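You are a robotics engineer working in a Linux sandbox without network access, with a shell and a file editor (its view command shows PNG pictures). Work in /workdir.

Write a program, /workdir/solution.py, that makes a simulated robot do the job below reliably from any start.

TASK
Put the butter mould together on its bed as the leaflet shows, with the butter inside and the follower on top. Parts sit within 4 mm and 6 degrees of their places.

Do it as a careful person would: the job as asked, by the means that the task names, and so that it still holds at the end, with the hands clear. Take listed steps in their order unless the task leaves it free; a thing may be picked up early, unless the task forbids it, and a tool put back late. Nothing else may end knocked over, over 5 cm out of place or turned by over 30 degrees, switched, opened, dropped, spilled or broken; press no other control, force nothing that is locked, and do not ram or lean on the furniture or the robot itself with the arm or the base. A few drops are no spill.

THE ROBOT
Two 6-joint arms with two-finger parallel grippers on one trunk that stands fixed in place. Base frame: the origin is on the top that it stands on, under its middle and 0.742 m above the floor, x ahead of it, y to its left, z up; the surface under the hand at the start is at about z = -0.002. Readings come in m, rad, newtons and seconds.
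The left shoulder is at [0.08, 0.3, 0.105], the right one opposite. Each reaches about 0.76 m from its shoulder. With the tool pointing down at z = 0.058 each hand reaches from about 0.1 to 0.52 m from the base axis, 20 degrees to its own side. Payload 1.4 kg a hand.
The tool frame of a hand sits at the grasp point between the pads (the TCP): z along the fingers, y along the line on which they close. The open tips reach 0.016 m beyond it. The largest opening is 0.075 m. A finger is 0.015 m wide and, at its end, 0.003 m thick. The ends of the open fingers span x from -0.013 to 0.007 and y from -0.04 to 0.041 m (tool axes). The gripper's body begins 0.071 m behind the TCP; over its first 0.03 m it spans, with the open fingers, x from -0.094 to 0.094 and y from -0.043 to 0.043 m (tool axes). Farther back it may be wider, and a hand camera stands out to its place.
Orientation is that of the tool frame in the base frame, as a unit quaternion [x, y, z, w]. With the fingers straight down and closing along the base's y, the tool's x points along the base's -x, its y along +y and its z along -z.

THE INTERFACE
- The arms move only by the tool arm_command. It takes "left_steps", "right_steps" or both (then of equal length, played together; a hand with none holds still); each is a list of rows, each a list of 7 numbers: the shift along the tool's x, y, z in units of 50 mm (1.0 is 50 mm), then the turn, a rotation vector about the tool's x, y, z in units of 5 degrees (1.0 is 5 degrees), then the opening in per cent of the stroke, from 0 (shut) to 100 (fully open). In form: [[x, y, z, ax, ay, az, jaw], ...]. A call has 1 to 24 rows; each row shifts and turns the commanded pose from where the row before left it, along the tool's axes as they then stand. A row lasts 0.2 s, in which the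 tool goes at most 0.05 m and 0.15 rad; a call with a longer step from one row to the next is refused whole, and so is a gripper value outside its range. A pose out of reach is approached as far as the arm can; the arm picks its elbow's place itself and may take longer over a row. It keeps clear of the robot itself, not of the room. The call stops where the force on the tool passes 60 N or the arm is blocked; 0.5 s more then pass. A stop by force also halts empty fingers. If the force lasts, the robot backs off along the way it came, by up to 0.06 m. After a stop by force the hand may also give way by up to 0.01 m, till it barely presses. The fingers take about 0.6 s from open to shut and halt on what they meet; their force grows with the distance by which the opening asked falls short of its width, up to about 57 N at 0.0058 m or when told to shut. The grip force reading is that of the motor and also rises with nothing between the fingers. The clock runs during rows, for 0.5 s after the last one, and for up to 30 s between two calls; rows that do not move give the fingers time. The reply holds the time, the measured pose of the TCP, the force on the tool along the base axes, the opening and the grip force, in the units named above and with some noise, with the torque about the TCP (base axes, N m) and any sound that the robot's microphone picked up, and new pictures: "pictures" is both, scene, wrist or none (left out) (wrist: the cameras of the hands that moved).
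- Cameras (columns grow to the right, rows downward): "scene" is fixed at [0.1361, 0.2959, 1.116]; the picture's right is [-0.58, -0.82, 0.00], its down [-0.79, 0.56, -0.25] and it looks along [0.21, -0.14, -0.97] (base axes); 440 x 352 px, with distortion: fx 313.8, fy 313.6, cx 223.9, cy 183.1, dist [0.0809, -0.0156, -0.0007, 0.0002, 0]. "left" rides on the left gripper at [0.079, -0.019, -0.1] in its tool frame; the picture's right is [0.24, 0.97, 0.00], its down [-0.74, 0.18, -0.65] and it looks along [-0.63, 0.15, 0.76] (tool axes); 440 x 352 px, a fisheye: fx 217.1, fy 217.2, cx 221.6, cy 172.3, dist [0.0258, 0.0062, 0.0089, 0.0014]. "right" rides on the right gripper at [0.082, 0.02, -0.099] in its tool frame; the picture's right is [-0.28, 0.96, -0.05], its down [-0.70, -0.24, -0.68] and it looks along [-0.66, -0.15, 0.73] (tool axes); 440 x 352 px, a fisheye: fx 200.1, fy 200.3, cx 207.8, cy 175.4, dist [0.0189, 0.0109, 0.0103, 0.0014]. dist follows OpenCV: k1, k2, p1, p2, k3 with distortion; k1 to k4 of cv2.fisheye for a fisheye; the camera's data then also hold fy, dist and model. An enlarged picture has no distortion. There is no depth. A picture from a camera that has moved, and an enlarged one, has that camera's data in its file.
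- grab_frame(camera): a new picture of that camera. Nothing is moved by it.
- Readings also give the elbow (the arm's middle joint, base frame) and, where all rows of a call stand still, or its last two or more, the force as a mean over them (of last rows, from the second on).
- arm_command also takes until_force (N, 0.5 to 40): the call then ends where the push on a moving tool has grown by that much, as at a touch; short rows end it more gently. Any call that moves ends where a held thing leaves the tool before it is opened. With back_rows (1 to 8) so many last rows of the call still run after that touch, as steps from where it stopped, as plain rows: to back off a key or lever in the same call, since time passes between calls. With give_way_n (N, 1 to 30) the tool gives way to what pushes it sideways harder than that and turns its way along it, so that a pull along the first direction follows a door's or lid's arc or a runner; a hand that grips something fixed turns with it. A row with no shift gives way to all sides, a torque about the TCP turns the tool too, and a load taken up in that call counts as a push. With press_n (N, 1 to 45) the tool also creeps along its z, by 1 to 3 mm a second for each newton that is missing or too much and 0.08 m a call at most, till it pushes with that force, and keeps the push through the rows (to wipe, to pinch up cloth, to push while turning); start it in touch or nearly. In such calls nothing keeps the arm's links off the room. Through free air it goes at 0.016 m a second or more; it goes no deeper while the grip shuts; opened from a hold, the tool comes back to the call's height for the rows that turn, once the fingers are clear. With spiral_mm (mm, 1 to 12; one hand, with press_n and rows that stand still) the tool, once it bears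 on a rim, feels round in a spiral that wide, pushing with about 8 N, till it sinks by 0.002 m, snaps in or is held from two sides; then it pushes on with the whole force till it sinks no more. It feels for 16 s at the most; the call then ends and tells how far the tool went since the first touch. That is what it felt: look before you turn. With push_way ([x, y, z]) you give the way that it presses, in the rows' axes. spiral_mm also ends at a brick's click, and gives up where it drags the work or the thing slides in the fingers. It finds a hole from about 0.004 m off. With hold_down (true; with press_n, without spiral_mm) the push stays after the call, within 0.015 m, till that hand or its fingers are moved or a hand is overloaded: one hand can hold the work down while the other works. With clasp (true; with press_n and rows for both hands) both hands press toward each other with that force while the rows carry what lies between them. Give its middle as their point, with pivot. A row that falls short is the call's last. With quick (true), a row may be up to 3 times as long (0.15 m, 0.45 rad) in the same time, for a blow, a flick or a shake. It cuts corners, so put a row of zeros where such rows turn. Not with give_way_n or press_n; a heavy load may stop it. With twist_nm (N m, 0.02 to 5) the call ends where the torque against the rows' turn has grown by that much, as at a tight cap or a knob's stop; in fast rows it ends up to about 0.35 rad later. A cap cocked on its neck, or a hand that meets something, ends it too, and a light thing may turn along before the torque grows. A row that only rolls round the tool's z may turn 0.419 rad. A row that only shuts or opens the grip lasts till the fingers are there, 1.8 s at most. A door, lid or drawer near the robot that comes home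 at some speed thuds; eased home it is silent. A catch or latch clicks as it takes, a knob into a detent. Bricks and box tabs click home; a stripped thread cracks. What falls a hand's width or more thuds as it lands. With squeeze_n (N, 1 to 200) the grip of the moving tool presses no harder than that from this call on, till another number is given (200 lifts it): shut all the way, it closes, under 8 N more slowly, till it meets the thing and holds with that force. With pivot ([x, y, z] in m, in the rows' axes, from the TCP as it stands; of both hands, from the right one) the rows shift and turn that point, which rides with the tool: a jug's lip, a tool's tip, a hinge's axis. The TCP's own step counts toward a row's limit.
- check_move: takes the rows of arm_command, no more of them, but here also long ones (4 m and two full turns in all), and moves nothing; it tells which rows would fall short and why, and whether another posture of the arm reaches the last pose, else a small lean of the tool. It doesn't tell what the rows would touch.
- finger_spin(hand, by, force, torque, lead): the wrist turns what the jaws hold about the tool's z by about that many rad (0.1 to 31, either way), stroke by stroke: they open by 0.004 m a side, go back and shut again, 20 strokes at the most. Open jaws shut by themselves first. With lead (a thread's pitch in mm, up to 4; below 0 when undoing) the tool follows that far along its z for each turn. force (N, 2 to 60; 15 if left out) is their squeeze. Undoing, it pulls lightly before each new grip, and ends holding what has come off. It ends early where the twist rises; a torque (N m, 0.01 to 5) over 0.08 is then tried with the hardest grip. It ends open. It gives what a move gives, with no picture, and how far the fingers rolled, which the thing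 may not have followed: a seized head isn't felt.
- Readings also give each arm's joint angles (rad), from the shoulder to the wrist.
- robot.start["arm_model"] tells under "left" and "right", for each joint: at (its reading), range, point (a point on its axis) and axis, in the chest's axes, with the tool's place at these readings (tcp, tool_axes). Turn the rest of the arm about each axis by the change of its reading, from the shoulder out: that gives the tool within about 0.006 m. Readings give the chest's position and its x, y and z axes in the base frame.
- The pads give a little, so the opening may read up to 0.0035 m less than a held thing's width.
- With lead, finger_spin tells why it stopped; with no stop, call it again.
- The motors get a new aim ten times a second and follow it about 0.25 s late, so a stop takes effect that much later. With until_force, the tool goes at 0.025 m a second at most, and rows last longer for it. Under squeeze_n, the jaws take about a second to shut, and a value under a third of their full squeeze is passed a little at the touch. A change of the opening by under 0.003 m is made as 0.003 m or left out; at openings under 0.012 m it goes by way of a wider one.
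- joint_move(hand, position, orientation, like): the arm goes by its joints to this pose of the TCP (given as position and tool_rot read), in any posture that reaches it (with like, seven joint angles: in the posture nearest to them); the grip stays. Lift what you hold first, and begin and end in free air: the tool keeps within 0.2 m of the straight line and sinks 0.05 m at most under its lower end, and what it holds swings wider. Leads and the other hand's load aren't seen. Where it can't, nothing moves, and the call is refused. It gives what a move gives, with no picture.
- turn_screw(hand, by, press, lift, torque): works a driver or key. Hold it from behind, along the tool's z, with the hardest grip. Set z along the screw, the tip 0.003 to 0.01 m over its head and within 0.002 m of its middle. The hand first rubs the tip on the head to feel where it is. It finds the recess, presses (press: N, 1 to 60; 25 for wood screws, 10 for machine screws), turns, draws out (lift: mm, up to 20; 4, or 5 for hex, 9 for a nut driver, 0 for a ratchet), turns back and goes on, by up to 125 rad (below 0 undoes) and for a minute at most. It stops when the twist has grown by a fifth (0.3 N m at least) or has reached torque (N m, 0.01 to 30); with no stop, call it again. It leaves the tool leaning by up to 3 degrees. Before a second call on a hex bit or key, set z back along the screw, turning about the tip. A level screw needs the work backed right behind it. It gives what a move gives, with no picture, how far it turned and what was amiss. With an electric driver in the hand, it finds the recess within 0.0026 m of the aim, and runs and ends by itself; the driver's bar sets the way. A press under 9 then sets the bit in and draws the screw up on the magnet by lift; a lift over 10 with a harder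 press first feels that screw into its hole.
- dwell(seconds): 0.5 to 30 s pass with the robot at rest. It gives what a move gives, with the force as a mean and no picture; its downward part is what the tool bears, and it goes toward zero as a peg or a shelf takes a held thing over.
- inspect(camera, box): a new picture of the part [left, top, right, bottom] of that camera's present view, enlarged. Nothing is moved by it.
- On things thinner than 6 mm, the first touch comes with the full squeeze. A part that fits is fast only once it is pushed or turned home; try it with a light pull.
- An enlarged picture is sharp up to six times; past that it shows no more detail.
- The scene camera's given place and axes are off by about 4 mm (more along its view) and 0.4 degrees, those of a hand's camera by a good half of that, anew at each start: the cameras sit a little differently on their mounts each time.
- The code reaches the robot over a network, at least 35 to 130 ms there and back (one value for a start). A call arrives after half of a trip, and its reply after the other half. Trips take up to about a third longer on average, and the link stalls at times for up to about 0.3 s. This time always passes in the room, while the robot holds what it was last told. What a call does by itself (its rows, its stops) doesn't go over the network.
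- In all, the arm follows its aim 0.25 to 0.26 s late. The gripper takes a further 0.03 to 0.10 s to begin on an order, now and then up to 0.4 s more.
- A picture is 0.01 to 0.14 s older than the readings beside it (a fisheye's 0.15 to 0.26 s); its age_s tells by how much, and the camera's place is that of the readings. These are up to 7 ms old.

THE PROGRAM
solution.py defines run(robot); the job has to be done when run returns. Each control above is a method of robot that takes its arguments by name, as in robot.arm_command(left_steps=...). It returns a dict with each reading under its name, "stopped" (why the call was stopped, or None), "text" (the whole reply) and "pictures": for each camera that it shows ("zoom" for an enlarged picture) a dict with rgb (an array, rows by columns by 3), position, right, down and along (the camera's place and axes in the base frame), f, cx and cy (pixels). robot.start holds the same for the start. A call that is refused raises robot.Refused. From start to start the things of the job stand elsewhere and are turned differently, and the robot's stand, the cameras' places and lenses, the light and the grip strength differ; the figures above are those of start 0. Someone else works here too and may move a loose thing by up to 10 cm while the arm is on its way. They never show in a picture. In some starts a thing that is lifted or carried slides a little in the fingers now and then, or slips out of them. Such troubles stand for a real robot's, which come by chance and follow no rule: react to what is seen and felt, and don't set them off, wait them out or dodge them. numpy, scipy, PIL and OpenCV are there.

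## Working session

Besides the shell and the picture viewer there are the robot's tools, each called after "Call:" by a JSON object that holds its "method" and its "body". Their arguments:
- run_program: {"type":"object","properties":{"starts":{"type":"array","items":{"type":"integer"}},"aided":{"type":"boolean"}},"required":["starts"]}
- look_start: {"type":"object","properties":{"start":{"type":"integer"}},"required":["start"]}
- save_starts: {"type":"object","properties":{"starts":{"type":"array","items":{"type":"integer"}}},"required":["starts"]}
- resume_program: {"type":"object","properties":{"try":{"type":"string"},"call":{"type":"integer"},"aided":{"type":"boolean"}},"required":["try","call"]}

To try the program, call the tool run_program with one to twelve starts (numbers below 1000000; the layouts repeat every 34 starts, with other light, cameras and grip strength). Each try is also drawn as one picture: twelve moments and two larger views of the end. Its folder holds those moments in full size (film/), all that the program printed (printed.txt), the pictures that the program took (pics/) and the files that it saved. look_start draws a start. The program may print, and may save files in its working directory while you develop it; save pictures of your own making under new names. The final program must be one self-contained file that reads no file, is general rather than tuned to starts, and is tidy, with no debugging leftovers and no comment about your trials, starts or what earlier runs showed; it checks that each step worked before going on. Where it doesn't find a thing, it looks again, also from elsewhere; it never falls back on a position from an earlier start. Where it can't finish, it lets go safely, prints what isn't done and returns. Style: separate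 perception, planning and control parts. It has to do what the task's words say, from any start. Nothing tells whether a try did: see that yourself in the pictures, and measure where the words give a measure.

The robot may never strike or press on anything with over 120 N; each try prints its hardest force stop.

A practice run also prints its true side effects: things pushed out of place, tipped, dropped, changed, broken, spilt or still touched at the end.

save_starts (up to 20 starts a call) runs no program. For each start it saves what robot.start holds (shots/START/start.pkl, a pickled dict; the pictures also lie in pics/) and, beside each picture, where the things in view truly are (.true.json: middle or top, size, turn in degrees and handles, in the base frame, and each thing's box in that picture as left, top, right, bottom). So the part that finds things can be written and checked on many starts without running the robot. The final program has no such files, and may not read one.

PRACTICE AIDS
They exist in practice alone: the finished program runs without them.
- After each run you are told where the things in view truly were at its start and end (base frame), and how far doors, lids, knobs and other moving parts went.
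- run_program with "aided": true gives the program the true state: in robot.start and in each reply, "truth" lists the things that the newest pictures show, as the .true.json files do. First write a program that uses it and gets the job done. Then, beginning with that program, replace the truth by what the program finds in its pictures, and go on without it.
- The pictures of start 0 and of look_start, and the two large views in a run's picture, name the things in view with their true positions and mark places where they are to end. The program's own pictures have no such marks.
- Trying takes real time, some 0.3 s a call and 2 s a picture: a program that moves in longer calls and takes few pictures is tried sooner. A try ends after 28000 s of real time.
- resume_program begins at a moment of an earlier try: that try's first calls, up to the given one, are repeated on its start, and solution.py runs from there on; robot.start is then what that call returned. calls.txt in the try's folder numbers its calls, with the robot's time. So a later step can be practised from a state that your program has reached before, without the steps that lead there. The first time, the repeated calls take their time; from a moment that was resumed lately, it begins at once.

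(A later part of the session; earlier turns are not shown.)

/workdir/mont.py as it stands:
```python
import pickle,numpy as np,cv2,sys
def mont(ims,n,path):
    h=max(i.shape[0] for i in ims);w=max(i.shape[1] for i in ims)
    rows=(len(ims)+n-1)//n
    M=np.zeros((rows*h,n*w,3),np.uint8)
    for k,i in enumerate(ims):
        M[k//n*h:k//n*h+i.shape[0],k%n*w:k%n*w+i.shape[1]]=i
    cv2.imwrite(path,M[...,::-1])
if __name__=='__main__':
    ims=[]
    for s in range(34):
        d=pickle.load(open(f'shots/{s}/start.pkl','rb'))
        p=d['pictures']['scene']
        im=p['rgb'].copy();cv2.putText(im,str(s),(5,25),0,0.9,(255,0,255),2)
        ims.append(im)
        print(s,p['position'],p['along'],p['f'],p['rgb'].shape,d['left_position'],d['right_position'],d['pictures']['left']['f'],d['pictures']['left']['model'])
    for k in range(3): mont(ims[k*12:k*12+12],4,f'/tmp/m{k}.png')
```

View /workdir/runs/004_start20/pics/000_scene.png

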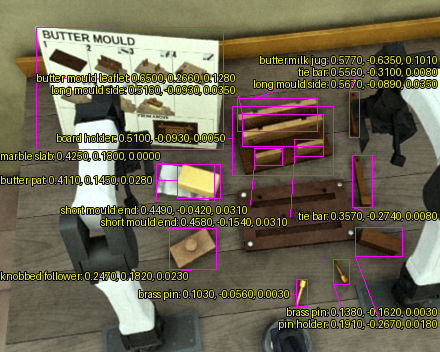

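```bash
cd /workdir; which gcc g++ cc clang; python3 -m pip list 2>/dev/null | head -40; python3 -V; lscpu | grep -E "Model name|Flags" | cut -c1-200; python3 -c "
import json,glob,numpy as np,collections
D=collections.defaultdict(list)
for s in range(34):
    try: T=json.load(open(f'shots/{s}/pics/000_scene.true.json'))['things']
    except: continue
    L=[t for t in T if t['name'].startswith('long')][0]
    sc=L['size'][0]/0.21
    tb=[t for t in T if t['name'].startswith('tie')][0]['foot_top_z'][0]
    for t in T: D[t['name']].append(list(np.array(t['size'])/sc)+[(t['foot_top_z'][0]-tb)/sc,(t['centre'][2]-tb)/sc])
    H=[t for t in T if t['name'].startswith('board')]
    if H:
        H=H[0];a=np.radians(H['yaw']);R=np.array([[np.cos(a),np.sin(a)],[-np.sin(a),np.cos(a)]])
        print(s,round(sc,3),[(np.round(R@(np.array(t['centre'][:2])-H['centre'][:2])/sc*1000).astype(int).tolist(),int((t['yaw']-H['yaw']+90)%360-90)) for t in T if 'mould s' in t['name'] or 'mould e' in t['name']])
np.set_printoptions(precision=2,suppress=True)
for k,v in D.items(): print(k,np.mean(v,0)*1000,np.std(v,0)*1000)
"
cat > solution.py <<'E'
import numpy as np, pickle, time, os
def run(robot):
    print(os.getcwd(),os.cpu_count(),os.listdir('.'))
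    def show(tag,r,t):
        print(tag,'%.2f'%(time.time()-t),r['time'],r.get('left_position'),r.get('left_tool_rot'),r.get('left_joint angles'),r.get('left_wrist_force'),r['stopped'])
    def cmd(rows,**k):
        t=time.time(); r=robot.arm_command(left_steps=rows,**k); show(str(rows[0])+'x%d'%len(rows),r,t); return r
    r=cmd([[0,0,0,0,0,0,100]])
    print(r['text'])
    r=cmd([[0,0,0,0,0,0,100]])
    r=cmd([[0,0,-1,0,0,0,100]])
    for i in range(3): cmd([[0,0,0,0,0,0,100]])
    for ax in range(3):
        for sg in (1,-1):
            for i in range(8):
                row=[0,0,0,0,0,0,100]; row[ax]=0.02*sg
                cmd([row])
    for ax in range(3,6):
        for sg in (1,-1):
            for i in range(5):
                row=[0,0,0,0,0,0,100]; row[ax]=0.1*sg
                cmd([row])
    cmd([[0,-0.2,0,0,0,0,100]]*20)
    cmd([[0,0.2,0,0,0,0,100]]*20)
    r=robot.check_move(left_steps=[[-8,0,0,0,0,0,100]]); print(r)
    r=robot.check_move(left_steps=[[0,0,0,0,0,30,100]]); print(r)
    t=time.time(); r=robot.grab_frame(camera='left'); print(time.time()-t,r['text'],r.keys())
    t=time.time(); r=robot.inspect(camera='left',box=[0,0,150,120]); print(time.time()-t,r['text'],{k:v for k,v in r['pictures']['zoom'].items() if k!='rgb'})
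    t=time.time(); r=robot.inspect(camera='left',box=[110,88,330,264]); print(time.time()-t,r['text'],{k:v for k,v in r['pictures']['zoom'].items() if k!='rgb'})
    t=time.time(); r=robot.inspect(camera='left',box=[0,0,440,352]); print(time.time()-t,r['text'],{k:v for k,v in r['pictures']['zoom'].items() if k!='rgb'})
    t=time.time(); r=robot.inspect(camera='left',box=[180,20,260,300]); print(time.time()-t,r['text'],{k:(v if k!='rgb' else v.shape) for k,v in r['pictures']['zoom'].items()})
    t=time.time(); r=robot.joint_move(hand='left',position=[0.3,0.2,0.2],orientation=[0,1,0,0]); show('jm',r,t); print(r['text'])
    t=time.time(); r=robot.dwell(seconds=1); show('dw',r,t)
E
```

```text
Python 3.13.15
0 0.986 [([0, 5], 0), ([-56, -56], 180), ([0, 56], 0), ([54, -56], 180)]
1 1.057 [([0, 6], 0), ([-55, -56], 180), ([1, 56], 0), ([55, -56], 180)]
2 1.071 [([0, 7], 0), ([-55, -56], -3), ([1, 56], 0), ([55, -56], -2)]
3 1.052 [([0, 6], 0), ([-55, -56], 0), ([0, 57], 0), ([56, -55], 180)]
4 0.986 [([1, 6], 0), ([-54, -56], 180), ([0, 55], 0), ([56, -56], 180)]
5 1.019 [([1, 6], 0), ([-54, -56], 180), ([1, 56], 0), ([55, -56], 180)]
6 0.933 [([0, 6], 0), ([-56, -55], 182), ([0, 56], 0), ([55, -56], 180)]
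7 0.943 [([0, 6], 0), ([-55, -56], 180), ([0, 56], 0), ([54, -56], 180)]
8 0.938 [([0, 6], 0), ([-54, -56], 180), ([0, 56], 0), ([55, -56], 3)]
9 0.952 [([1, 7], 0), ([-55, -55], 180), ([1, 56], 0), ([55, -56], 180)]
11 1.0 [([0, 6], 0), ([-55, -57], 180), ([0, 56], 0), ([56, -55], 180)]
12 0.952 [([0, 6], 0), ([-56, -56], 180), ([0, 56], 0), ([55, -56], 180)]
13 1.033 [([0, 5], 1), ([-54, -57], 180), ([-1, 56], 0), ([55, -56], 180)]
14 1.067 [([0, 6], 0), ([-56, -56], 2), ([0, 56], 0), ([55, -57], 180)]
15 0.929 [([-1, 7], 0), ([-55, -55], 180), ([0, 57], 0), ([55, -56], 180)]
16 0.981 [([0, 6], 0), ([-55, -56], 180), ([-1, 55], 0), ([55, -56], 180)]
17 1.052 [([0, 6], 0), ([-54, -56], 180), ([0, 56], 0), ([56, -56], 180)]
18 1.014 [([0, 7], 0), ([-56, -55], 180), ([1, 56], 0), ([54, -56], 180)]
19 0.924 [([1, 6], 0), ([-55, -56], 180), ([0, 57], 0), ([55, -56], 180)]
20 1.019 [([1, 6], 0), ([-55, -55], 181), ([1, 56], 0), ([55, -56], 180)]
21 1.005 [([0, 6], 0), ([-55, -56], 180), ([-1, 56], 0), ([55, -56], 180)]
25 0.952 [([1, 6], 0), ([-55, -56], 180), ([0, 56], 0), ([56, -55], 178)]
26 1.052 [([0, 6], 1), ([-54, -56], 180), ([0, 56], 0), ([56, -56], 180)]
27 1.071 [([0, 6], 0), ([-55, -56], 180), ([-1, 56], 0), ([55, -56], 180)]
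28 0.933 [([0, 6], 0), ([-55, -56], 180), ([1, 56], 0), ([55, -56], 180)]
29 0.929 [([-1, 6], 0), ([-55, -57], 180), ([0, 55], 0), ([55, -56], 180)]
30 1.052 [([0, 6], 0), ([-55, -57], 180), ([0, 56], 0), ([55, -57], 180)]
31 0.971 [([0, 6], 0), ([-55, -56], 180), ([1, 56], 0), ([55, -57], 180)]
long mould side [210.    15.99  66.     4.89  37.95] [0.   0.23 0.32 0.46 0.34]
short mould end [68.43 11.98 57.94  4.89 33.81] [0.3  0.28 0.2  0.46 0.48]
tie bar [ 25.9  138.99  23.88   0.    11.92] [0.3  0.41 0.3  0.   0.37]
brass pin [18.01 18.01 59.96 -7.24  6.84] [0.25 0.25 0.24 1.17 0.4 ]
butter pat [97.95 53.03 45.99  3.15 26.99] [0.36 0.31 0.3  3.87 3.75]
knobbed follower [100.87  55.72  53.03   0.27  27.04] [0.25 0.33 0.31 1.48 1.96]
buttermilk jug [176.81 120.23 212.17   0.   106.09] [8.1  5.51 9.72 0.   4.86]
marble slab [132.4   86.08   7.97   0.     3.96] [6.85 5.23 0.66 0.   0.34]
board holder [235.97 155.91  18.01   0.     8.96] [0.43 0.33 0.24 0.   0.38]
pin holder [90.07 43.95 32.08  0.   19.78] [0.29 0.26 0.32 0.   7.34]
butter mould leaflet [421.65 193.37 266.33   0.   133.23] [34.36 15.78 21.78  0.   10.76]which: no gcc in (/usr/local/sbin:/usr/local/bin:/usr/sbin:/usr/bin:/sbin:/bin)
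which: no g++ in (/usr/local/sbin:/usr/local/bin:/usr/sbin:/usr/bin:/sbin:/bin)
which: no cc in (/usr/local/sbin:/usr/local/bin:/usr/sbin:/usr/bin:/sbin:/bin)
which: no clang in (/usr/local/sbin:/usr/local/bin:/usr/sbin:/usr/bin:/sbin:/bin)
bash: lscpu: command not found
```

Call:
{"method": "run_program", "body": {"starts": [20]}}

```text
start 20: the program crashed; ended at 74 s after 94 calls; force stops 0; side effects: none; picture: runs/005_start20/film.png
truly, at the start (base frame, m): long mould side middle [0.516, -0.093, 0.035], turned -85.0 degrees; short mould end middle [0.449, -0.042, 0.031], turned 96.0 degrees; tie bar middle [0.357, -0.274, 0.008], turned -95.0 degrees; brass pin middle [0.103, -0.056, 0.003], turned 52.0 degrees; long mould side middle [0.567, -0.089, 0.035], turned -85.0 degrees; short mould end middle [0.458, -0.154, 0.031], turned 95.0 degrees; tie bar middle [0.556, -0.31, 0.008], turned -101.0 degrees; brass pin middle [0.138, -0.162, 0.003], turned -76.0 degrees; butter pat middle [0.411, 0.145, 0.028], turned 64.0 degrees; knobbed follower middle [0.247, 0.182, 0.023], turned -69.0 degrees; marble slab middle [0.425, 0.18, 0.0], turned -108.0 degrees; pin holder middle [0.191, -0.267, 0.018], turned -119.0 degrees; butter mould leaflet middle [0.65, 0.266, 0.128], turned -104.0 degrees; board holder middle [0.51, -0.093, 0.005], turned -85.0 degrees; buttermilk jug middle [0.577, -0.635, 0.101], turned 96.0 degrees
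truly, at the end (base frame, m): long mould side middle [0.516, -0.093, 0.035], turned -85.0 degrees; short mould end middle [0.449, -0.042, 0.031], turned 96.0 degrees; tie bar middle [0.357, -0.274, 0.008], turned -95.0 degrees; brass pin middle [0.103, -0.056, 0.003], turned 52.0 degrees; long mould side middle [0.567, -0.089, 0.035], turned -85.0 degrees; short mould end middle [0.458, -0.154, 0.031], turned 95.0 degrees; tie bar middle [0.556, -0.31, 0.008], turned -101.0 degrees; brass pin middle [0.138, -0.162, 0.003], turned -76.0 degrees; butter pat middle [0.411, 0.145, 0.028], turned 64.0 degrees; knobbed follower middle [0.247, 0.182, 0.023], turned -69.0 degrees; marble slab middle [0.425, 0.18, 0.0], turned -108.0 degrees; pin holder middle [0.191, -0.267, 0.018], turned -119.0 degrees; board holder middle [0.51, -0.093, 0.005], turned -85.0 degrees; butter mould leaflet middle [0.65, 0.266, 0.128], turned -104.0 degrees; buttermilk jug middle [0.577, -0.635, 0.101], turned 96.0 degrees
.0 rad; no clear posture reaches the last pose from here)', 'pictures': {}}
{'stopped': None, 'text': 'left hand would fall short: row 1 (row 1: joint 6 at its end (1 is at the shoulder); short by 0.001 m and 0.593 rad; no clear posture reaches the last pose from here)', 'left hand would fall short': 'row 1 (row 1: joint 6 at its end (1 is at the shoulder); short by 0.001 m and 0.593 rad; no clear posture reaches the last pose from here)', 'pictures': {}}
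0.5554842948913574 taken dict_keys(['stopped', 'text', 'taken', 'pictures'])
0.44370222091674805 1.15 times; it has an f, cx and cy of its own {'position': array([0.3073, 0.3287, 0.2387]), 'right': array([-0.1591,  0.9859,  0.0525]), 'down': array([0.7437, 0.0847, 0.6631]), 'along': array([ 0.6493,  0.1445, -0.7467]), 'f': 238.4, 'cx': 511.1, 'cy': 511.1, 'age_s': 0.214}
0.43322277069091797 1.69 times; it has an f, cx and cy of its own {'position': array([0.3073, 0.3287, 0.2387]), 'right': array([-0.1591,  0.9859,  0.0525]), 'down': array([0.7437, 0.0847, 0.6631]), 'along': array([ 0.6493,  0.1445, -0.7467]), 'f': 352.8, 'cx': 211.8, 'cy': 225.9, 'age_s': 0.207}
0.4158346652984619 0.49 times; it has an f, cx and cy of its own {'position': array([0.3073, 0.3287, 0.2387]), 'right': array([-0.1591,  0.9859,  0.0525]), 'down': array([0.7437, 0.0847, 0.6631]), 'along': array([ 0.6493,  0.1445, -0.7467]), 'f': 102.6, 'cx': 219.8, 'cy': 219.8, 'age_s': 0.224}
0.4344146251678467 1.30 times; it has an f, cx and cy of its own {'position': array([0.3073, 0.3287, 0.2387]), 'right': array([-0.1591,  0.9859,  0.0525]), 'down': array([0.7437, 0.0847, 0.6631]), 'along': array([ 0.6493,  0.1445, -0.7467]), 'f': 271.6, 'cx': 214.2, 'cy': 259.4, 'age_s': 0.204, 'rgb': (440, 440, 3)}
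Traceback (most recent call last):
  File "solution.py", line 32, in run
    t=time.time(); r=robot.joint_move(hand='left',position=[0.3,0.2,0.2],orientation=[0,1,0,0]); show('jm',r,t); print(r['text'])
                     ~~~~~~~~~~~~~~~~^^^^^^^^^^^^^^^^^^^^^^^^^^^^^^^^^^^^^^^^^^^^^^^^^^^^^^^^^^
Refused: it found no way there; nothing moved
```

```bash
cd /workdir; cut -c1-260 runs/005_start20/printed.txt | sed 's/, /,/g' | head -112 | awk 'NR<=42 || NR>=50'
```

```text
/workdir/runs/005_start20 2 ['.link','solution.py','printed.txt','pics']
[0,0,0,0,0,0,100]x1 0.57 0.8 [0.3955,0.2966,0.1167] [0.001,1.0,-0.003,-0.01] [0.007,0.438,0.0,1.325,1.396,1.566,0.007] [0.0,-0.7,-0.1] None
time: 0.8
left_position: [0.3955,0.2966,0.1167]
left_tool_rot: [0.001,1.0,-0.003,-0.01]
left_wrist_force: [0.0,-0.7,-0.1]
left_mean force: [0.0,-0.07,-0.27]
left_torque: [0.05,0.0,0.03]
left_grip_width: 0.075
left_finger_force: 0.1
left_joint angles: [0.007,0.438,0.0,1.325,1.396,1.566,0.007]
left_elbow: [0.1921,0.299,0.344]
right_position: [0.3964,-0.2964,0.1215]
right_tool_rot: [-0.001,1.0,0.002,-0.014]
right_wrist_force: [0.9,-0.2,-0.2]
right_mean force: [-0.09,0.02,0.19]
right_torque: [0.0,0.0,-0.01]
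right_grip_width: 0.075
right_finger_force: 0.1
right_joint angles: [0.007,0.454,0.0,1.286,1.431,1.566,0.005]
right_elbow: [0.1959,-0.299,0.3418]
left joints allow a turn about the tool's z of: [2.094,-2.094]
chest position: [0.0001,-0.0001,0.1051]
chest axes: [[1.0,0.0,0.0],[0.0,1.0,0.0],[0.0,0.0,1.0]]
[0,0,0,0,0,0,100]x1 0.54 1.5 [0.3955,0.2966,0.1167] [0.001,1.0,-0.003,-0.01] [0.007,0.438,0.0,1.325,1.396,1.566,0.007] [0.4,-0.7,0.8] None
[0,0,-1,0,0,0,100]x1 0.58 2.3 [0.396,0.2964,0.1492] [0.001,1.0,-0.003,-0.007] [0.007,0.452,0.0,1.175,1.529,1.566,0.005] [-1.3,0.5,-0.6] None
[0,0,0,0,0,0,100]x1 0.55 3.0 [0.3961,0.2964,0.1492] [0.001,1.0,-0.003,-0.007] [0.007,0.452,0.0,1.175,1.529,1.566,0.005] [-0.7,0.5,-0.6] None
[0,0,0,0,0,0,100]x1 0.56 3.8 [0.3961,0.2964,0.1492] [0.001,1.0,-0.003,-0.007] [0.007,0.452,0.0,1.175,1.529,1.566,0.005] [-1.5,0.2,-1.1] None
[0,0,0,0,0,0,100]x1 0.55 4.6 [0.3961,0.2964,0.1492] [0.001,1.0,-0.003,-0.007] [0.007,0.452,0.0,1.175,1.529,1.566,0.005] [-1.4,-0.1,-0.9] None
[0.02,0,0,0,0,0,100]x1 0.57 5.3 [0.3962,0.2968,0.1492] [0.001,1.0,-0.003,-0.006] [0.007,0.452,0.0,1.175,1.527,1.566,0.005] [-0.1,0.2,-0.1] None
[0.02,0,0,0,0,0,100]x1 0.79 6.1 [0.3957,0.2968,0.149] [0.0,1.0,-0.003,-0.008] [0.007,0.452,0.0,1.176,1.529,1.566,0.005] [0.2,1.2,-0.1] None
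[0.02,0,0,0,0,0,100]x1 0.54 6.9 [0.3932,0.2963,0.1474] [0.001,1.0,-0.003,-0.011] [0.009,0.449,0.0,1.189,1.529,1.566,0.007] [0.2,-0.6,0.8] None
[0.02,0,0,0,0,0,100]x1 0.56 7.7 [0.392,0.2965,0.1481] [0.001,1.0,-0.003,-0.011] [0.007,0.443,0.0,1.194,1.527,1.566,0.005] [0.7,0.7,-0.2] None
[0.02,0,0,0,0,0,100]x1 0.55 8.4 [0.3912,0.2966,0.1475] [0.001,1.0,-0.003,-0.012] [0.007,0.438,0.0,1.201,1.525,1.566,0.005] [1.6,-0.5,0.1] None
[0.02,0,0,0,0,0,100]x1 0.52 9.2 [0.3909,0.2965,0.1483] [0.001,1.0,-0.003,-0.011] [0.007,0.436,0.0,1.201,1.525,1.566,0.005] [0.9,0.9,0.6] None
[0.02,0,0,0,0,0,100]x1 0.53 10.0 [0.3891,0.296,0.1483] [0.001,1.0,-0.003,-0.012] [0.009,0.431,0.0,1.211,1.524,1.566,0.007] [0.0,0.4,-0.1] None
[0.02,0,0,0,0,0,100]x1 0.56 10.7 [0.3882,0.2961,0.1484] [0.001,1.0,-0.003,-0.012] [0.009,0.426,0.0,1.218,1.522,1.566,0.007] [0.4,0.2,0.8] None
[-0.02,0,0,0,0,0,100]x1 0.74 11.5 [0.3882,0.2962,0.1482] [0.001,1.0,-0.003,-0.012] [0.009,0.428,0.0,1.218,1.522,1.566,0.007] [1.3,-0.5,1.0] None
[-0.02,0,0,0,0,0,100]x1 0.54 12.3 [0.3883,0.297,0.148] [0.0,1.0,-0.002,-0.012] [0.007,0.428,0.0,1.218,1.522,1.566,0.005] [1.3,-0.4,0.0] None
[-0.02,0,0,0,0,0,100]x1 0.58 13.0 [0.3886,0.2964,0.1486] [0.001,1.0,-0.003,-0.011] [0.007,0.428,0.0,1.213,1.524,1.566,0.007] [-2.0,0.1,-1.1] None
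[-0.02,0,0,0,0,0,100]x1 0.55 13.8 [0.3897,0.2968,0.1493] [0.0,1.0,-0.003,-0.01] [0.007,0.429,0.0,1.21,1.522,1.566,0.007] [-1.1,0.0,0.3] None
[-0.02,0,0,0,0,0,100]x1 0.57 14.6 [0.3907,0.2969,0.1488] [0.0,1.0,-0.002,-0.01] [0.007,0.431,0.0,1.206,1.522,1.566,0.007] [-1.1,-0.6,0.0] None
[0,0.02,0,0,0,0,100]x1 0.57 20.7 [0.3955,0.3008,0.1487] [0.0,1.0,-0.002,-0.009] [-0.003,0.452,0.0,1.176,1.531,1.567,-0.003] [-0.4,0.3,-0.2] None
[0,0.02,0,0,0,0,100]x1 0.61 21.5 [0.3953,0.3015,0.1486] [0.0,1.0,-0.002,-0.009] [-0.005,0.452,0.0,1.176,1.531,1.567,-0.005] [0.0,-0.3,-0.7] None
[0,0.02,0,0,0,0,100]x1 0.74 22.3 [0.3952,0.3027,0.1488] [0.0,1.0,-0.002,-0.009] [-0.009,0.452,0.0,1.176,1.531,1.567,-0.01] [0.2,-0.5,-0.8] None
[0,0.02,0,0,0,0,100]x1 0.54 23.0 [0.3955,0.3038,0.1487] [0.001,1.0,-0.002,-0.009] [-0.012,0.452,0.0,1.176,1.529,1.567,-0.014] [-0.8,-0.7,0.3] None
[0,-0.02,0,0,0,0,100]x1 0.55 23.8 [0.3953,0.3033,0.1488] [0.001,1.0,-0.002,-0.009] [-0.01,0.452,0.0,1.176,1.531,1.567,-0.012] [0.2,0.4,-0.3] None
[0,-0.02,0,0,0,0,100]x1 0.54 24.6 [0.3951,0.3034,0.1486] [0.001,1.0,-0.002,-0.009] [-0.01,0.452,0.0,1.176,1.531,1.567,-0.012] [-0.1,0.6,0.2] None
[0,-0.02,0,0,0,0,100]x1 0.56 25.3 [0.3951,0.3024,0.1487] [0.002,1.0,-0.002,-0.009] [-0.009,0.452,0.0,1.176,1.531,1.567,-0.01] [-0.9,-0.2,0.0] None
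[0,-0.02,0,0,0,0,100]x1 0.53 26.1 [0.3947,0.302,0.1491] [0.001,1.0,-0.002,-0.011] [-0.007,0.452,0.0,1.175,1.534,1.567,-0.009] [-0.9,-0.1,-1.2] None
[0,-0.02,0,0,0,0,100]x1 0.55 26.9 [0.3948,0.3009,0.1491] [0.001,1.0,-0.002,-0.01] [-0.003,0.452,0.0,1.175,1.534,1.567,-0.005] [-0.2,0.7,0.7] None
[0,-0.02,0,0,0,0,100]x1 0.74 27.6 [0.3947,0.301,0.1491] [0.001,1.0,-0.002,-0.01] [-0.003,0.452,0.0,1.175,1.534,1.567,-0.005] [-1.0,-0.3,-0.5] None
[0,-0.02,0,0,0,0,100]x1 0.56 28.4 [0.395,0.2998,0.1489] [0.001,1.0,-0.002,-0.01] [-0.002,0.452,0.0,1.175,1.534,1.567,-0.003] [0.0,0.7,-0.6] None
[0,-0.02,0,0,0,0,100]x1 0.57 29.2 [0.3952,0.2983,0.1492] [0.001,1.0,-0.003,-0.009] [0.002,0.454,0.0,1.173,1.534,1.566,0.002] [-0.5,0.9,-0.4] None
[0,0,0.02,0,0,0,100]x1 0.58 30.0 [0.3957,0.2988,0.1487] [0.0,1.0,-0.003,-0.008] [0.002,0.454,0.0,1.175,1.529,1.566,0.002] [1.8,0.7,1.0] None
[0,0,0.02,0,0,0,100]x1 0.56 30.7 [0.3957,0.2985,0.1461] [0.0,1.0,-0.003,-0.01] [0.002,0.454,0.0,1.185,1.522,1.566,0.002] [1.3,-0.6,0.0] None
[0,0,0.02,0,0,0,100]x1 0.54 31.5 [0.3946,0.2986,0.1432] [0.0,1.0,-0.003,-0.012] [0.002,0.452,0.0,1.199,1.513,1.566,0.002] [2.2,0.1,0.5] None
[0,0,0.02,0,0,0,100]x1 0.53 32.3 [0.3947,0.2984,0.142] [0.0,1.0,-0.003,-0.013] [0.002,0.452,0.0,1.206,1.51,1.566,0.002] [0.6,0.3,0.8] None
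[0,0,0.02,0,0,0,100]x1 0.73 33.0 [0.3951,0.2982,0.1414] [0.0,1.0,-0.002,-0.012] [0.002,0.452,0.0,1.206,1.506,1.566,0.002] [0.1,0.2,-0.7] None
[0,0,0.02,0,0,0,100]x1 0.51 33.8 [0.3951,0.2982,0.1414] [0.0,1.0,-0.002,-0.012] [0.002,0.452,0.0,1.206,1.506,1.566,0.002] [0.5,0.0,0.9] None
[0,0,0.02,0,0,0,100]x1 0.54 34.6 [0.3948,0.2973,0.1398] [0.0,1.0,-0.002,-0.012] [0.005,0.45,0.0,1.216,1.499,1.566,0.003] [0.3,0.5,-0.1] None
[0,0,0.02,0,0,0,100]x1 0.61 35.5 [0.3953,0.2975,0.1394] [0.0,1.0,-0.002,-0.011] [0.005,0.45,0.0,1.216,1.496,1.566,0.003] [0.0,-0.5,-0.3] None
[0,0,-0.02,0,0,0,100]x1 0.50 36.3 [0.3952,0.2975,0.1395] [0.0,1.0,-0.002,-0.011] [0.005,0.45,0.0,1.216,1.497,1.566,0.003] [0.3,-1.3,-0.2] None
[0,0,-0.02,0,0,0,100]x1 0.50 37.0 [0.3947,0.2979,0.1403] [0.0,1.0,-0.002,-0.012] [0.003,0.452,0.0,1.213,1.503,1.566,0.003] [-0.9,-0.4,-0.8] None
[0,0,-0.02,0,0,0,100]x1 0.52 37.8 [0.3953,0.2975,0.142] [0.0,1.0,-0.002,-0.011] [0.005,0.452,0.0,1.206,1.506,1.566,0.005] [0.5,0.7,-0.8] None
[0,0,-0.02,0,0,0,100]x1 0.73 38.6 [0.3949,0.2975,0.1421] [0.0,1.0,-0.002,-0.011] [0.005,0.452,0.0,1.206,1.508,1.566,0.003] [-0.5,1.0,0.1] None
[0,0,-0.02,0,0,0,100]x1 0.52 39.4 [0.3955,0.2975,0.144] [0.0,1.0,-0.003,-0.01] [0.005,0.452,0.0,1.196,1.513,1.566,0.003] [0.5,0.3,-0.3] None
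[0,0,-0.02,0,0,0,100]x1 0.53 40.1 [0.3949,0.2976,0.1455] [0.0,1.0,-0.003,-0.011] [0.005,0.452,0.0,1.192,1.518,1.566,0.003] [0.0,-0.2,-0.3] None
[0,0,-0.02,0,0,0,100]x1 0.54 40.9 [0.3948,0.2975,0.146] [0.0,1.0,-0.003,-0.011] [0.005,0.452,0.0,1.19,1.522,1.566,0.003] [0.1,0.1,-0.1] None
[0,0,-0.02,0,0,0,100]x1 0.52 41.6 [0.3947,0.2976,0.1462] [0.0,1.0,-0.003,-0.011] [0.005,0.452,0.0,1.189,1.524,1.566,0.003] [-0.6,0.0,0.5] None
[0,0,0,0.1,0,0,100]x1 0.51 42.4 [0.3953,0.2967,0.1467] [0.001,1.0,-0.005,-0.009] [0.003,0.45,0.0,1.187,1.522,1.56,0.002] [2.8,-0.3,1.5] None
[0,0,0,0.1,0,0,100]x1 0.51 43.2 [0.3946,0.2971,0.147] [-0.001,1.0,-0.008,-0.01] [0.002,0.452,0.0,1.185,1.525,1.555,0.002] [-0.3,-0.4,-0.4] None
[0,0,0,0.1,0,0,100]x1 0.77 44.0 [0.3947,0.297,0.1471] [-0.001,1.0,-0.01,-0.01] [-0.002,0.45,0.0,1.187,1.524,1.55,0.0] [-0.3,-0.5,-0.2] None
[0,0,0,0.1,0,0,100]x1 0.54 44.7 [0.3951,0.2966,0.1473] [-0.001,1.0,-0.017,-0.01] [-0.007,0.452,0.0,1.183,1.525,1.536,-0.005] [-0.9,-0.6,-1.1] None
[0,0,0,0.1,0,0,100]x1 0.58 45.5 [0.3948,0.2964,0.1478] [-0.001,1.0,-0.02,-0.01] [-0.009,0.452,0.0,1.182,1.529,1.531,-0.005] [-1.6,0.0,0.2] None
[0,0,0,-0.1,0,0,100]x1 0.52 46.3 [0.3948,0.2964,0.1478] [-0.001,1.0,-0.02,-0.01] [-0.007,0.452,0.0,1.182,1.529,1.531,-0.005] [-0.8,-0.7,-0.6] None
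[0,0,0,-0.1,0,0,100]x1 0.51 47.0 [0.3949,0.2968,0.1478] [-0.001,1.0,-0.017,-0.009] [-0.005,0.452,0.0,1.182,1.527,1.538,-0.005] [-0.3,0.9,0.1] None
[0,0,0,-0.1,0,0,100]x1 0.60 47.8 [0.3949,0.2968,0.1478] [0.0,1.0,-0.013,-0.01] [-0.002,0.45,0.0,1.182,1.527,1.545,-0.003] [1.0,1.0,0.2] None
[0,0,0,-0.1,0,0,100]x1 0.59 48.6 [0.3948,0.297,0.1476] [0.0,1.0,-0.008,-0.01] [0.002,0.452,0.0,1.182,1.529,1.555,0.0] [-0.8,-0.3,0.1] None
[0,0,0,-0.1,0,0,100]x1 0.76 49.4 [0.3947,0.2974,0.1477] [0.0,1.0,-0.005,-0.009] [0.002,0.452,0.0,1.182,1.527,1.56,0.002] [0.0,0.4,0.3] None
[0,0,0,0,0.1,0,100]x1 0.49 50.1 [0.3947,0.2974,0.1477] [0.0,1.0,-0.005,-0.009] [0.002,0.452,0.0,1.182,1.527,1.56,0.002] [0.5,-0.9,0.2] None
[0,0,0,0,0.1,0,100]x1 0.54 50.9 [0.3942,0.297,0.1473] [0.0,1.0,-0.003,-0.011] [0.005,0.452,0.0,1.182,1.529,1.566,0.005] [1.1,-0.1,0.0] None
[0,0,0,0,0.1,0,100]x1 0.53 51.6 [0.3942,0.2972,0.1474] [0.0,1.0,-0.003,-0.011] [0.005,0.452,0.0,1.182,1.531,1.566,0.005] [0.8,0.0,-0.3] None
[0,0,0,0,0.1,0,100]x1 0.55 52.4 [0.3942,0.2974,0.1475] [0.0,1.0,-0.003,-0.011] [0.003,0.452,0.0,1.182,1.531,1.566,0.005] [-0.4,0.8,0.3] None
[0,0,0,0,0.1,0,100]x1 0.51 53.2 [0.3942,0.2974,0.1475] [0.0,1.0,-0.003,-0.011] [0.003,0.452,0.0,1.182,1.531,1.566,0.005] [0.1,-0.2,-0.5] None
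[0,0,0,0,-0.1,0,100]x1 0.52 54.0 [0.3946,0.2981,0.1457] [-0.001,1.0,-0.003,-0.011] [0.002,0.452,0.0,1.19,1.522,1.564,0.005] [0.0,-0.3,0.6] None
[0,0,0,0,-0.1,0,100]x1 0.77 54.7 [0.3944,0.297,0.1435] [0.0,1.0,-0.003,-0.01] [0.005,0.449,0.0,1.204,1.51,1.564,0.005] [0.1,0.0,1.0] None
[0,0,0,0,-0.1,0,100]x1 0.56 55.5 [0.3942,0.2973,0.1445] [0.0,1.0,-0.003,-0.005] [0.005,0.436,0.0,1.216,1.501,1.564,0.005] [2.3,-0.2,0.5] None
[0,0,0,0,-0.1,0,100]x1 0.55 56.3 [0.394,0.2972,0.144] [0.0,1.0,-0.003,-0.006] [0.005,0.436,0.0,1.218,1.499,1.564,0.005] [0.9,0.6,-0.2] None
[0,0,0,0,-0.1,0,100]x1 0.53 57.0 [0.3943,0.297,0.144] [0.0,1.0,-0.003,0.003] [0.005,0.419,0.0,1.239,1.478,1.566,0.007] [2.4,0.1,1.0] None
[0,0,0,0,0,0.1,100]x1 0.55 57.8 [0.3941,0.2974,0.1441] [0.001,1.0,-0.003,0.003] [0.005,0.419,0.0,1.239,1.478,1.566,0.003] [1.0,0.4,0.4] None
[0,0,0,0,0,0.1,100]x1 0.53 58.6 [0.394,0.2975,0.1443] [0.006,1.0,-0.003,0.003] [0.005,0.419,0.0,1.239,1.478,1.566,-0.007] [0.3,0.6,-0.1] None
[0,0,0,0,0,0.1,100]x1 0.60 59.4 [0.3925,0.2977,0.1443] [0.01,1.0,-0.002,0.004] [0.007,0.412,0.0,1.248,1.475,1.567,-0.014] [-1.4,-0.7,-0.8] None
[0,0,0,0,0,0.1,100]x1 0.74 60.2 [0.3928,0.2978,0.1453] [0.012,1.0,-0.003,0.003] [0.007,0.412,0.0,1.243,1.478,1.566,-0.019] [-2.0,-1.3,-0.5] None
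[0,0,0,0,0,0.1,100]x1 0.60 61.0 [0.3928,0.2975,0.1455] [0.017,1.0,-0.003,0.004] [0.009,0.412,0.0,1.243,1.478,1.566,-0.026] [-0.8,0.3,0.3] None
[0,0,0,0,0,-0.1,100]x1 0.59 61.7 [0.3931,0.2969,0.1458] [0.017,1.0,-0.003,0.003] [0.01,0.414,0.0,1.239,1.482,1.566,-0.024] [-1.2,0.5,0.2] None
[0,0,0,0,0,-0.1,100]x1 0.58 62.5 [0.3932,0.2968,0.1464] [0.013,1.0,-0.003,0.005] [0.009,0.412,0.0,1.239,1.48,1.566,-0.017] [-0.6,0.6,-0.3] None
[0,0,0,0,0,-0.1,100]x1 0.55 63.3 [0.3933,0.2971,0.1463] [0.011,1.0,-0.003,0.005] [0.009,0.412,0.0,1.239,1.48,1.566,-0.012] [-0.2,-0.3,0.3] None
[0,0,0,0,0,-0.1,100]x1 0.53 64.0 [0.3932,0.2966,0.1463] [0.007,1.0,-0.003,0.005] [0.009,0.412,0.0,1.239,1.48,1.566,-0.007] [-0.3,-0.2,0.2] None
[0,0,0,0,0,-0.1,100]x1 0.57 64.8 [0.3931,0.2967,0.146] [0.002,1.0,-0.003,0.005] [0.007,0.412,0.0,1.241,1.478,1.566,0.003] [0.8,0.8,-0.5] None
[0,-0.2,0,0,0,0,100]x20 2.68 68.6 [0.3934,0.1476,0.1446] [0.001,1.0,-0.004,0.008] [0.382,0.543,0.0,1.051,1.531,1.569,0.382] [0.2,-0.4,0.8] None
[0,0.2,0,0,0,0,100]x20 3.18 73.2 [0.3916,0.3463,0.1423] [0.0,1.0,0.0,0.008] [-0.124,0.41,0.0,1.258,1.459,1.569,-0.122] [-1.2,-0.7,-0.9] None
{'stopped': None,'text': 'left hand would fall short: row 1 (row 1: joint 4 at its end (1 is at the shoulder); short by 0.367 m and 0.0 rad; no clear posture reaches the last pose from here)','left hand would fall short': 'row 1 (row 1: joint 4 at its end (1
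{'stopped': None,'text': 'left hand would fall short: row 1 (row 1: joint 6 at its end (1 is at the shoulder); short by 0.001 m and 0.593 rad; no clear posture reaches the last pose from here)','left hand would fall short': 'row 1 (row 1: joint 6 at its end 
0.5554842948913574 taken dict_keys(['stopped','text','taken','pictures'])
```

Call:
{"method": "save_starts", "body": {"starts": [34,54,88,42,1000,500020]}}

```text
shots/34: start.pkl, pics/000_scene.true.json, pics/000_right.true.json, pics/000_left.true.json
shots/54: start.pkl, pics/000_scene.true.json, pics/000_right.true.json, pics/000_left.true.json
shots/88: start.pkl, pics/000_scene.true.json, pics/000_right.true.json, pics/000_left.true.json
shots/42: start.pkl, pics/000_scene.true.json, pics/000_right.true.json, pics/000_left.true.json
shots/1000: start.pkl, pics/000_scene.true.json, pics/000_right.true.json, pics/000_left.true.json
shots/500020: start.pkl, pics/000_scene.true.json, pics/000_right.true.json, pics/000_left.true.json
```

```bash
cd /workdir; python3 -c "
from mont import *
import json
ims=[]
for s in [0,34,20,54,88,8,42,10,44,1000,14,500020]:
    d=pickle.load(open(f'shots/{s}/start.pkl','rb'))
    p=d['pictures']['scene']
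    im=p['rgb'].copy();cv2.putText(im,str(s),(5,25),0,0.9,(255,0,255),2)
    ims.append(im)
    try: T=json.load(open(f'shots/{s}/pics/000_scene.true.json'))['things']
    except: T=[]
    print(s,s%34,p['position'],p['f'],[(t['centre'],t['size'][0],t['yaw']) for t in T[:4]])
mont(ims,4,'/tmp/a.png')
"
```

```text
0 0 [0.1361 0.2959 1.116 ] 313.8 [([0.53, 0.126, 0.035], 0.207, -115.0), ([0.498, 0.201, 0.031], 0.068, 65.0), ([0.141, -0.07, 0.009], 0.026, -106.0), ([0.257, 0.285, 0.004], 0.018, 145.0)]
34 0 [0.4781 0.9964 0.7903] 326.4 [([0.53, 0.126, 0.035], 0.207, -115.0), ([0.498, 0.201, 0.031], 0.068, 65.0), ([0.141, -0.07, 0.009], 0.026, -106.0), ([0.24, 0.28, 0.005], 0.018, -140.0)]
20 20 [0.0125 0.1204 1.0407] 420.1 [([0.516, -0.093, 0.035], 0.214, -85.0), ([0.449, -0.042, 0.031], 0.07, 96.0), ([0.357, -0.274, 0.008], 0.026, -95.0), ([0.103, -0.056, 0.003], 0.018, 52.0)]
54 20 [0.0079 0.1396 1.0373] 407.8 [([0.516, -0.093, 0.035], 0.214, -85.0), ([0.449, -0.042, 0.031], 0.07, 96.0), ([0.357, -0.274, 0.008], 0.026, -95.0), ([0.159, -0.087, 0.027], 0.018, 120.0)]
88 20 [-0.0466  1.0217  1.4926] 487.7 [([0.516, -0.093, 0.035], 0.214, -85.0), ([0.449, -0.042, 0.031], 0.07, 96.0), ([0.357, -0.274, 0.008], 0.026, -95.0), ([0.11, -0.035, 0.003], 0.018, 9.0)]
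8 8 [0.5897 1.8678 0.5213] 482.8 [([0.451, -0.008, 0.03], 0.197, -116.0), ([0.421, 0.063, 0.026], 0.064, 64.0), ([0.108, -0.121, 0.005], 0.024, 154.0), ([0.397, 0.091, 0.0], 0.017, 133.0)]
42 8 [0.7041 1.4532 0.4129] 492.5 [([0.451, -0.008, 0.03], 0.197, -116.0), ([0.421, 0.063, 0.026], 0.064, 64.0), ([0.108, -0.121, 0.005], 0.024, 154.0), ([0.372, 0.072, 0.0], 0.017, -12.0)]
10 10 [-0.9105 -0.5585  1.0179] 482.8 []
44 10 [0.1383 0.394  1.1577] 329.7 []
1000 14 [0.647  0.9561 0.8089] 416.2 [([0.473, 0.101, 0.036], 0.224, -140.0), ([0.476, 0.19, 0.032], 0.073, -138.0), ([0.504, -0.045, 0.008], 0.028, -61.0), ([0.158, 0.034, 0.003], 0.019, -36.0)]
14 14 [0.1775 0.5104 1.0636] 404.9 [([0.473, 0.101, 0.036], 0.224, -140.0), ([0.476, 0.19, 0.032], 0.073, -138.0), ([0.504, -0.045, 0.008], 0.028, -61.0), ([0.158, 0.035, 0.003], 0.019, -36.0)]
500020 16 [0.0067 0.161  1.0844] 359.9 [([0.488, -0.096, 0.034], 0.206, -97.0), ([0.434, -0.035, 0.03], 0.067, 83.0), ([0.362, -0.258, 0.009], 0.025, -92.0), ([0.269, 0.096, 0.004], 0.018, -117.0)]
```

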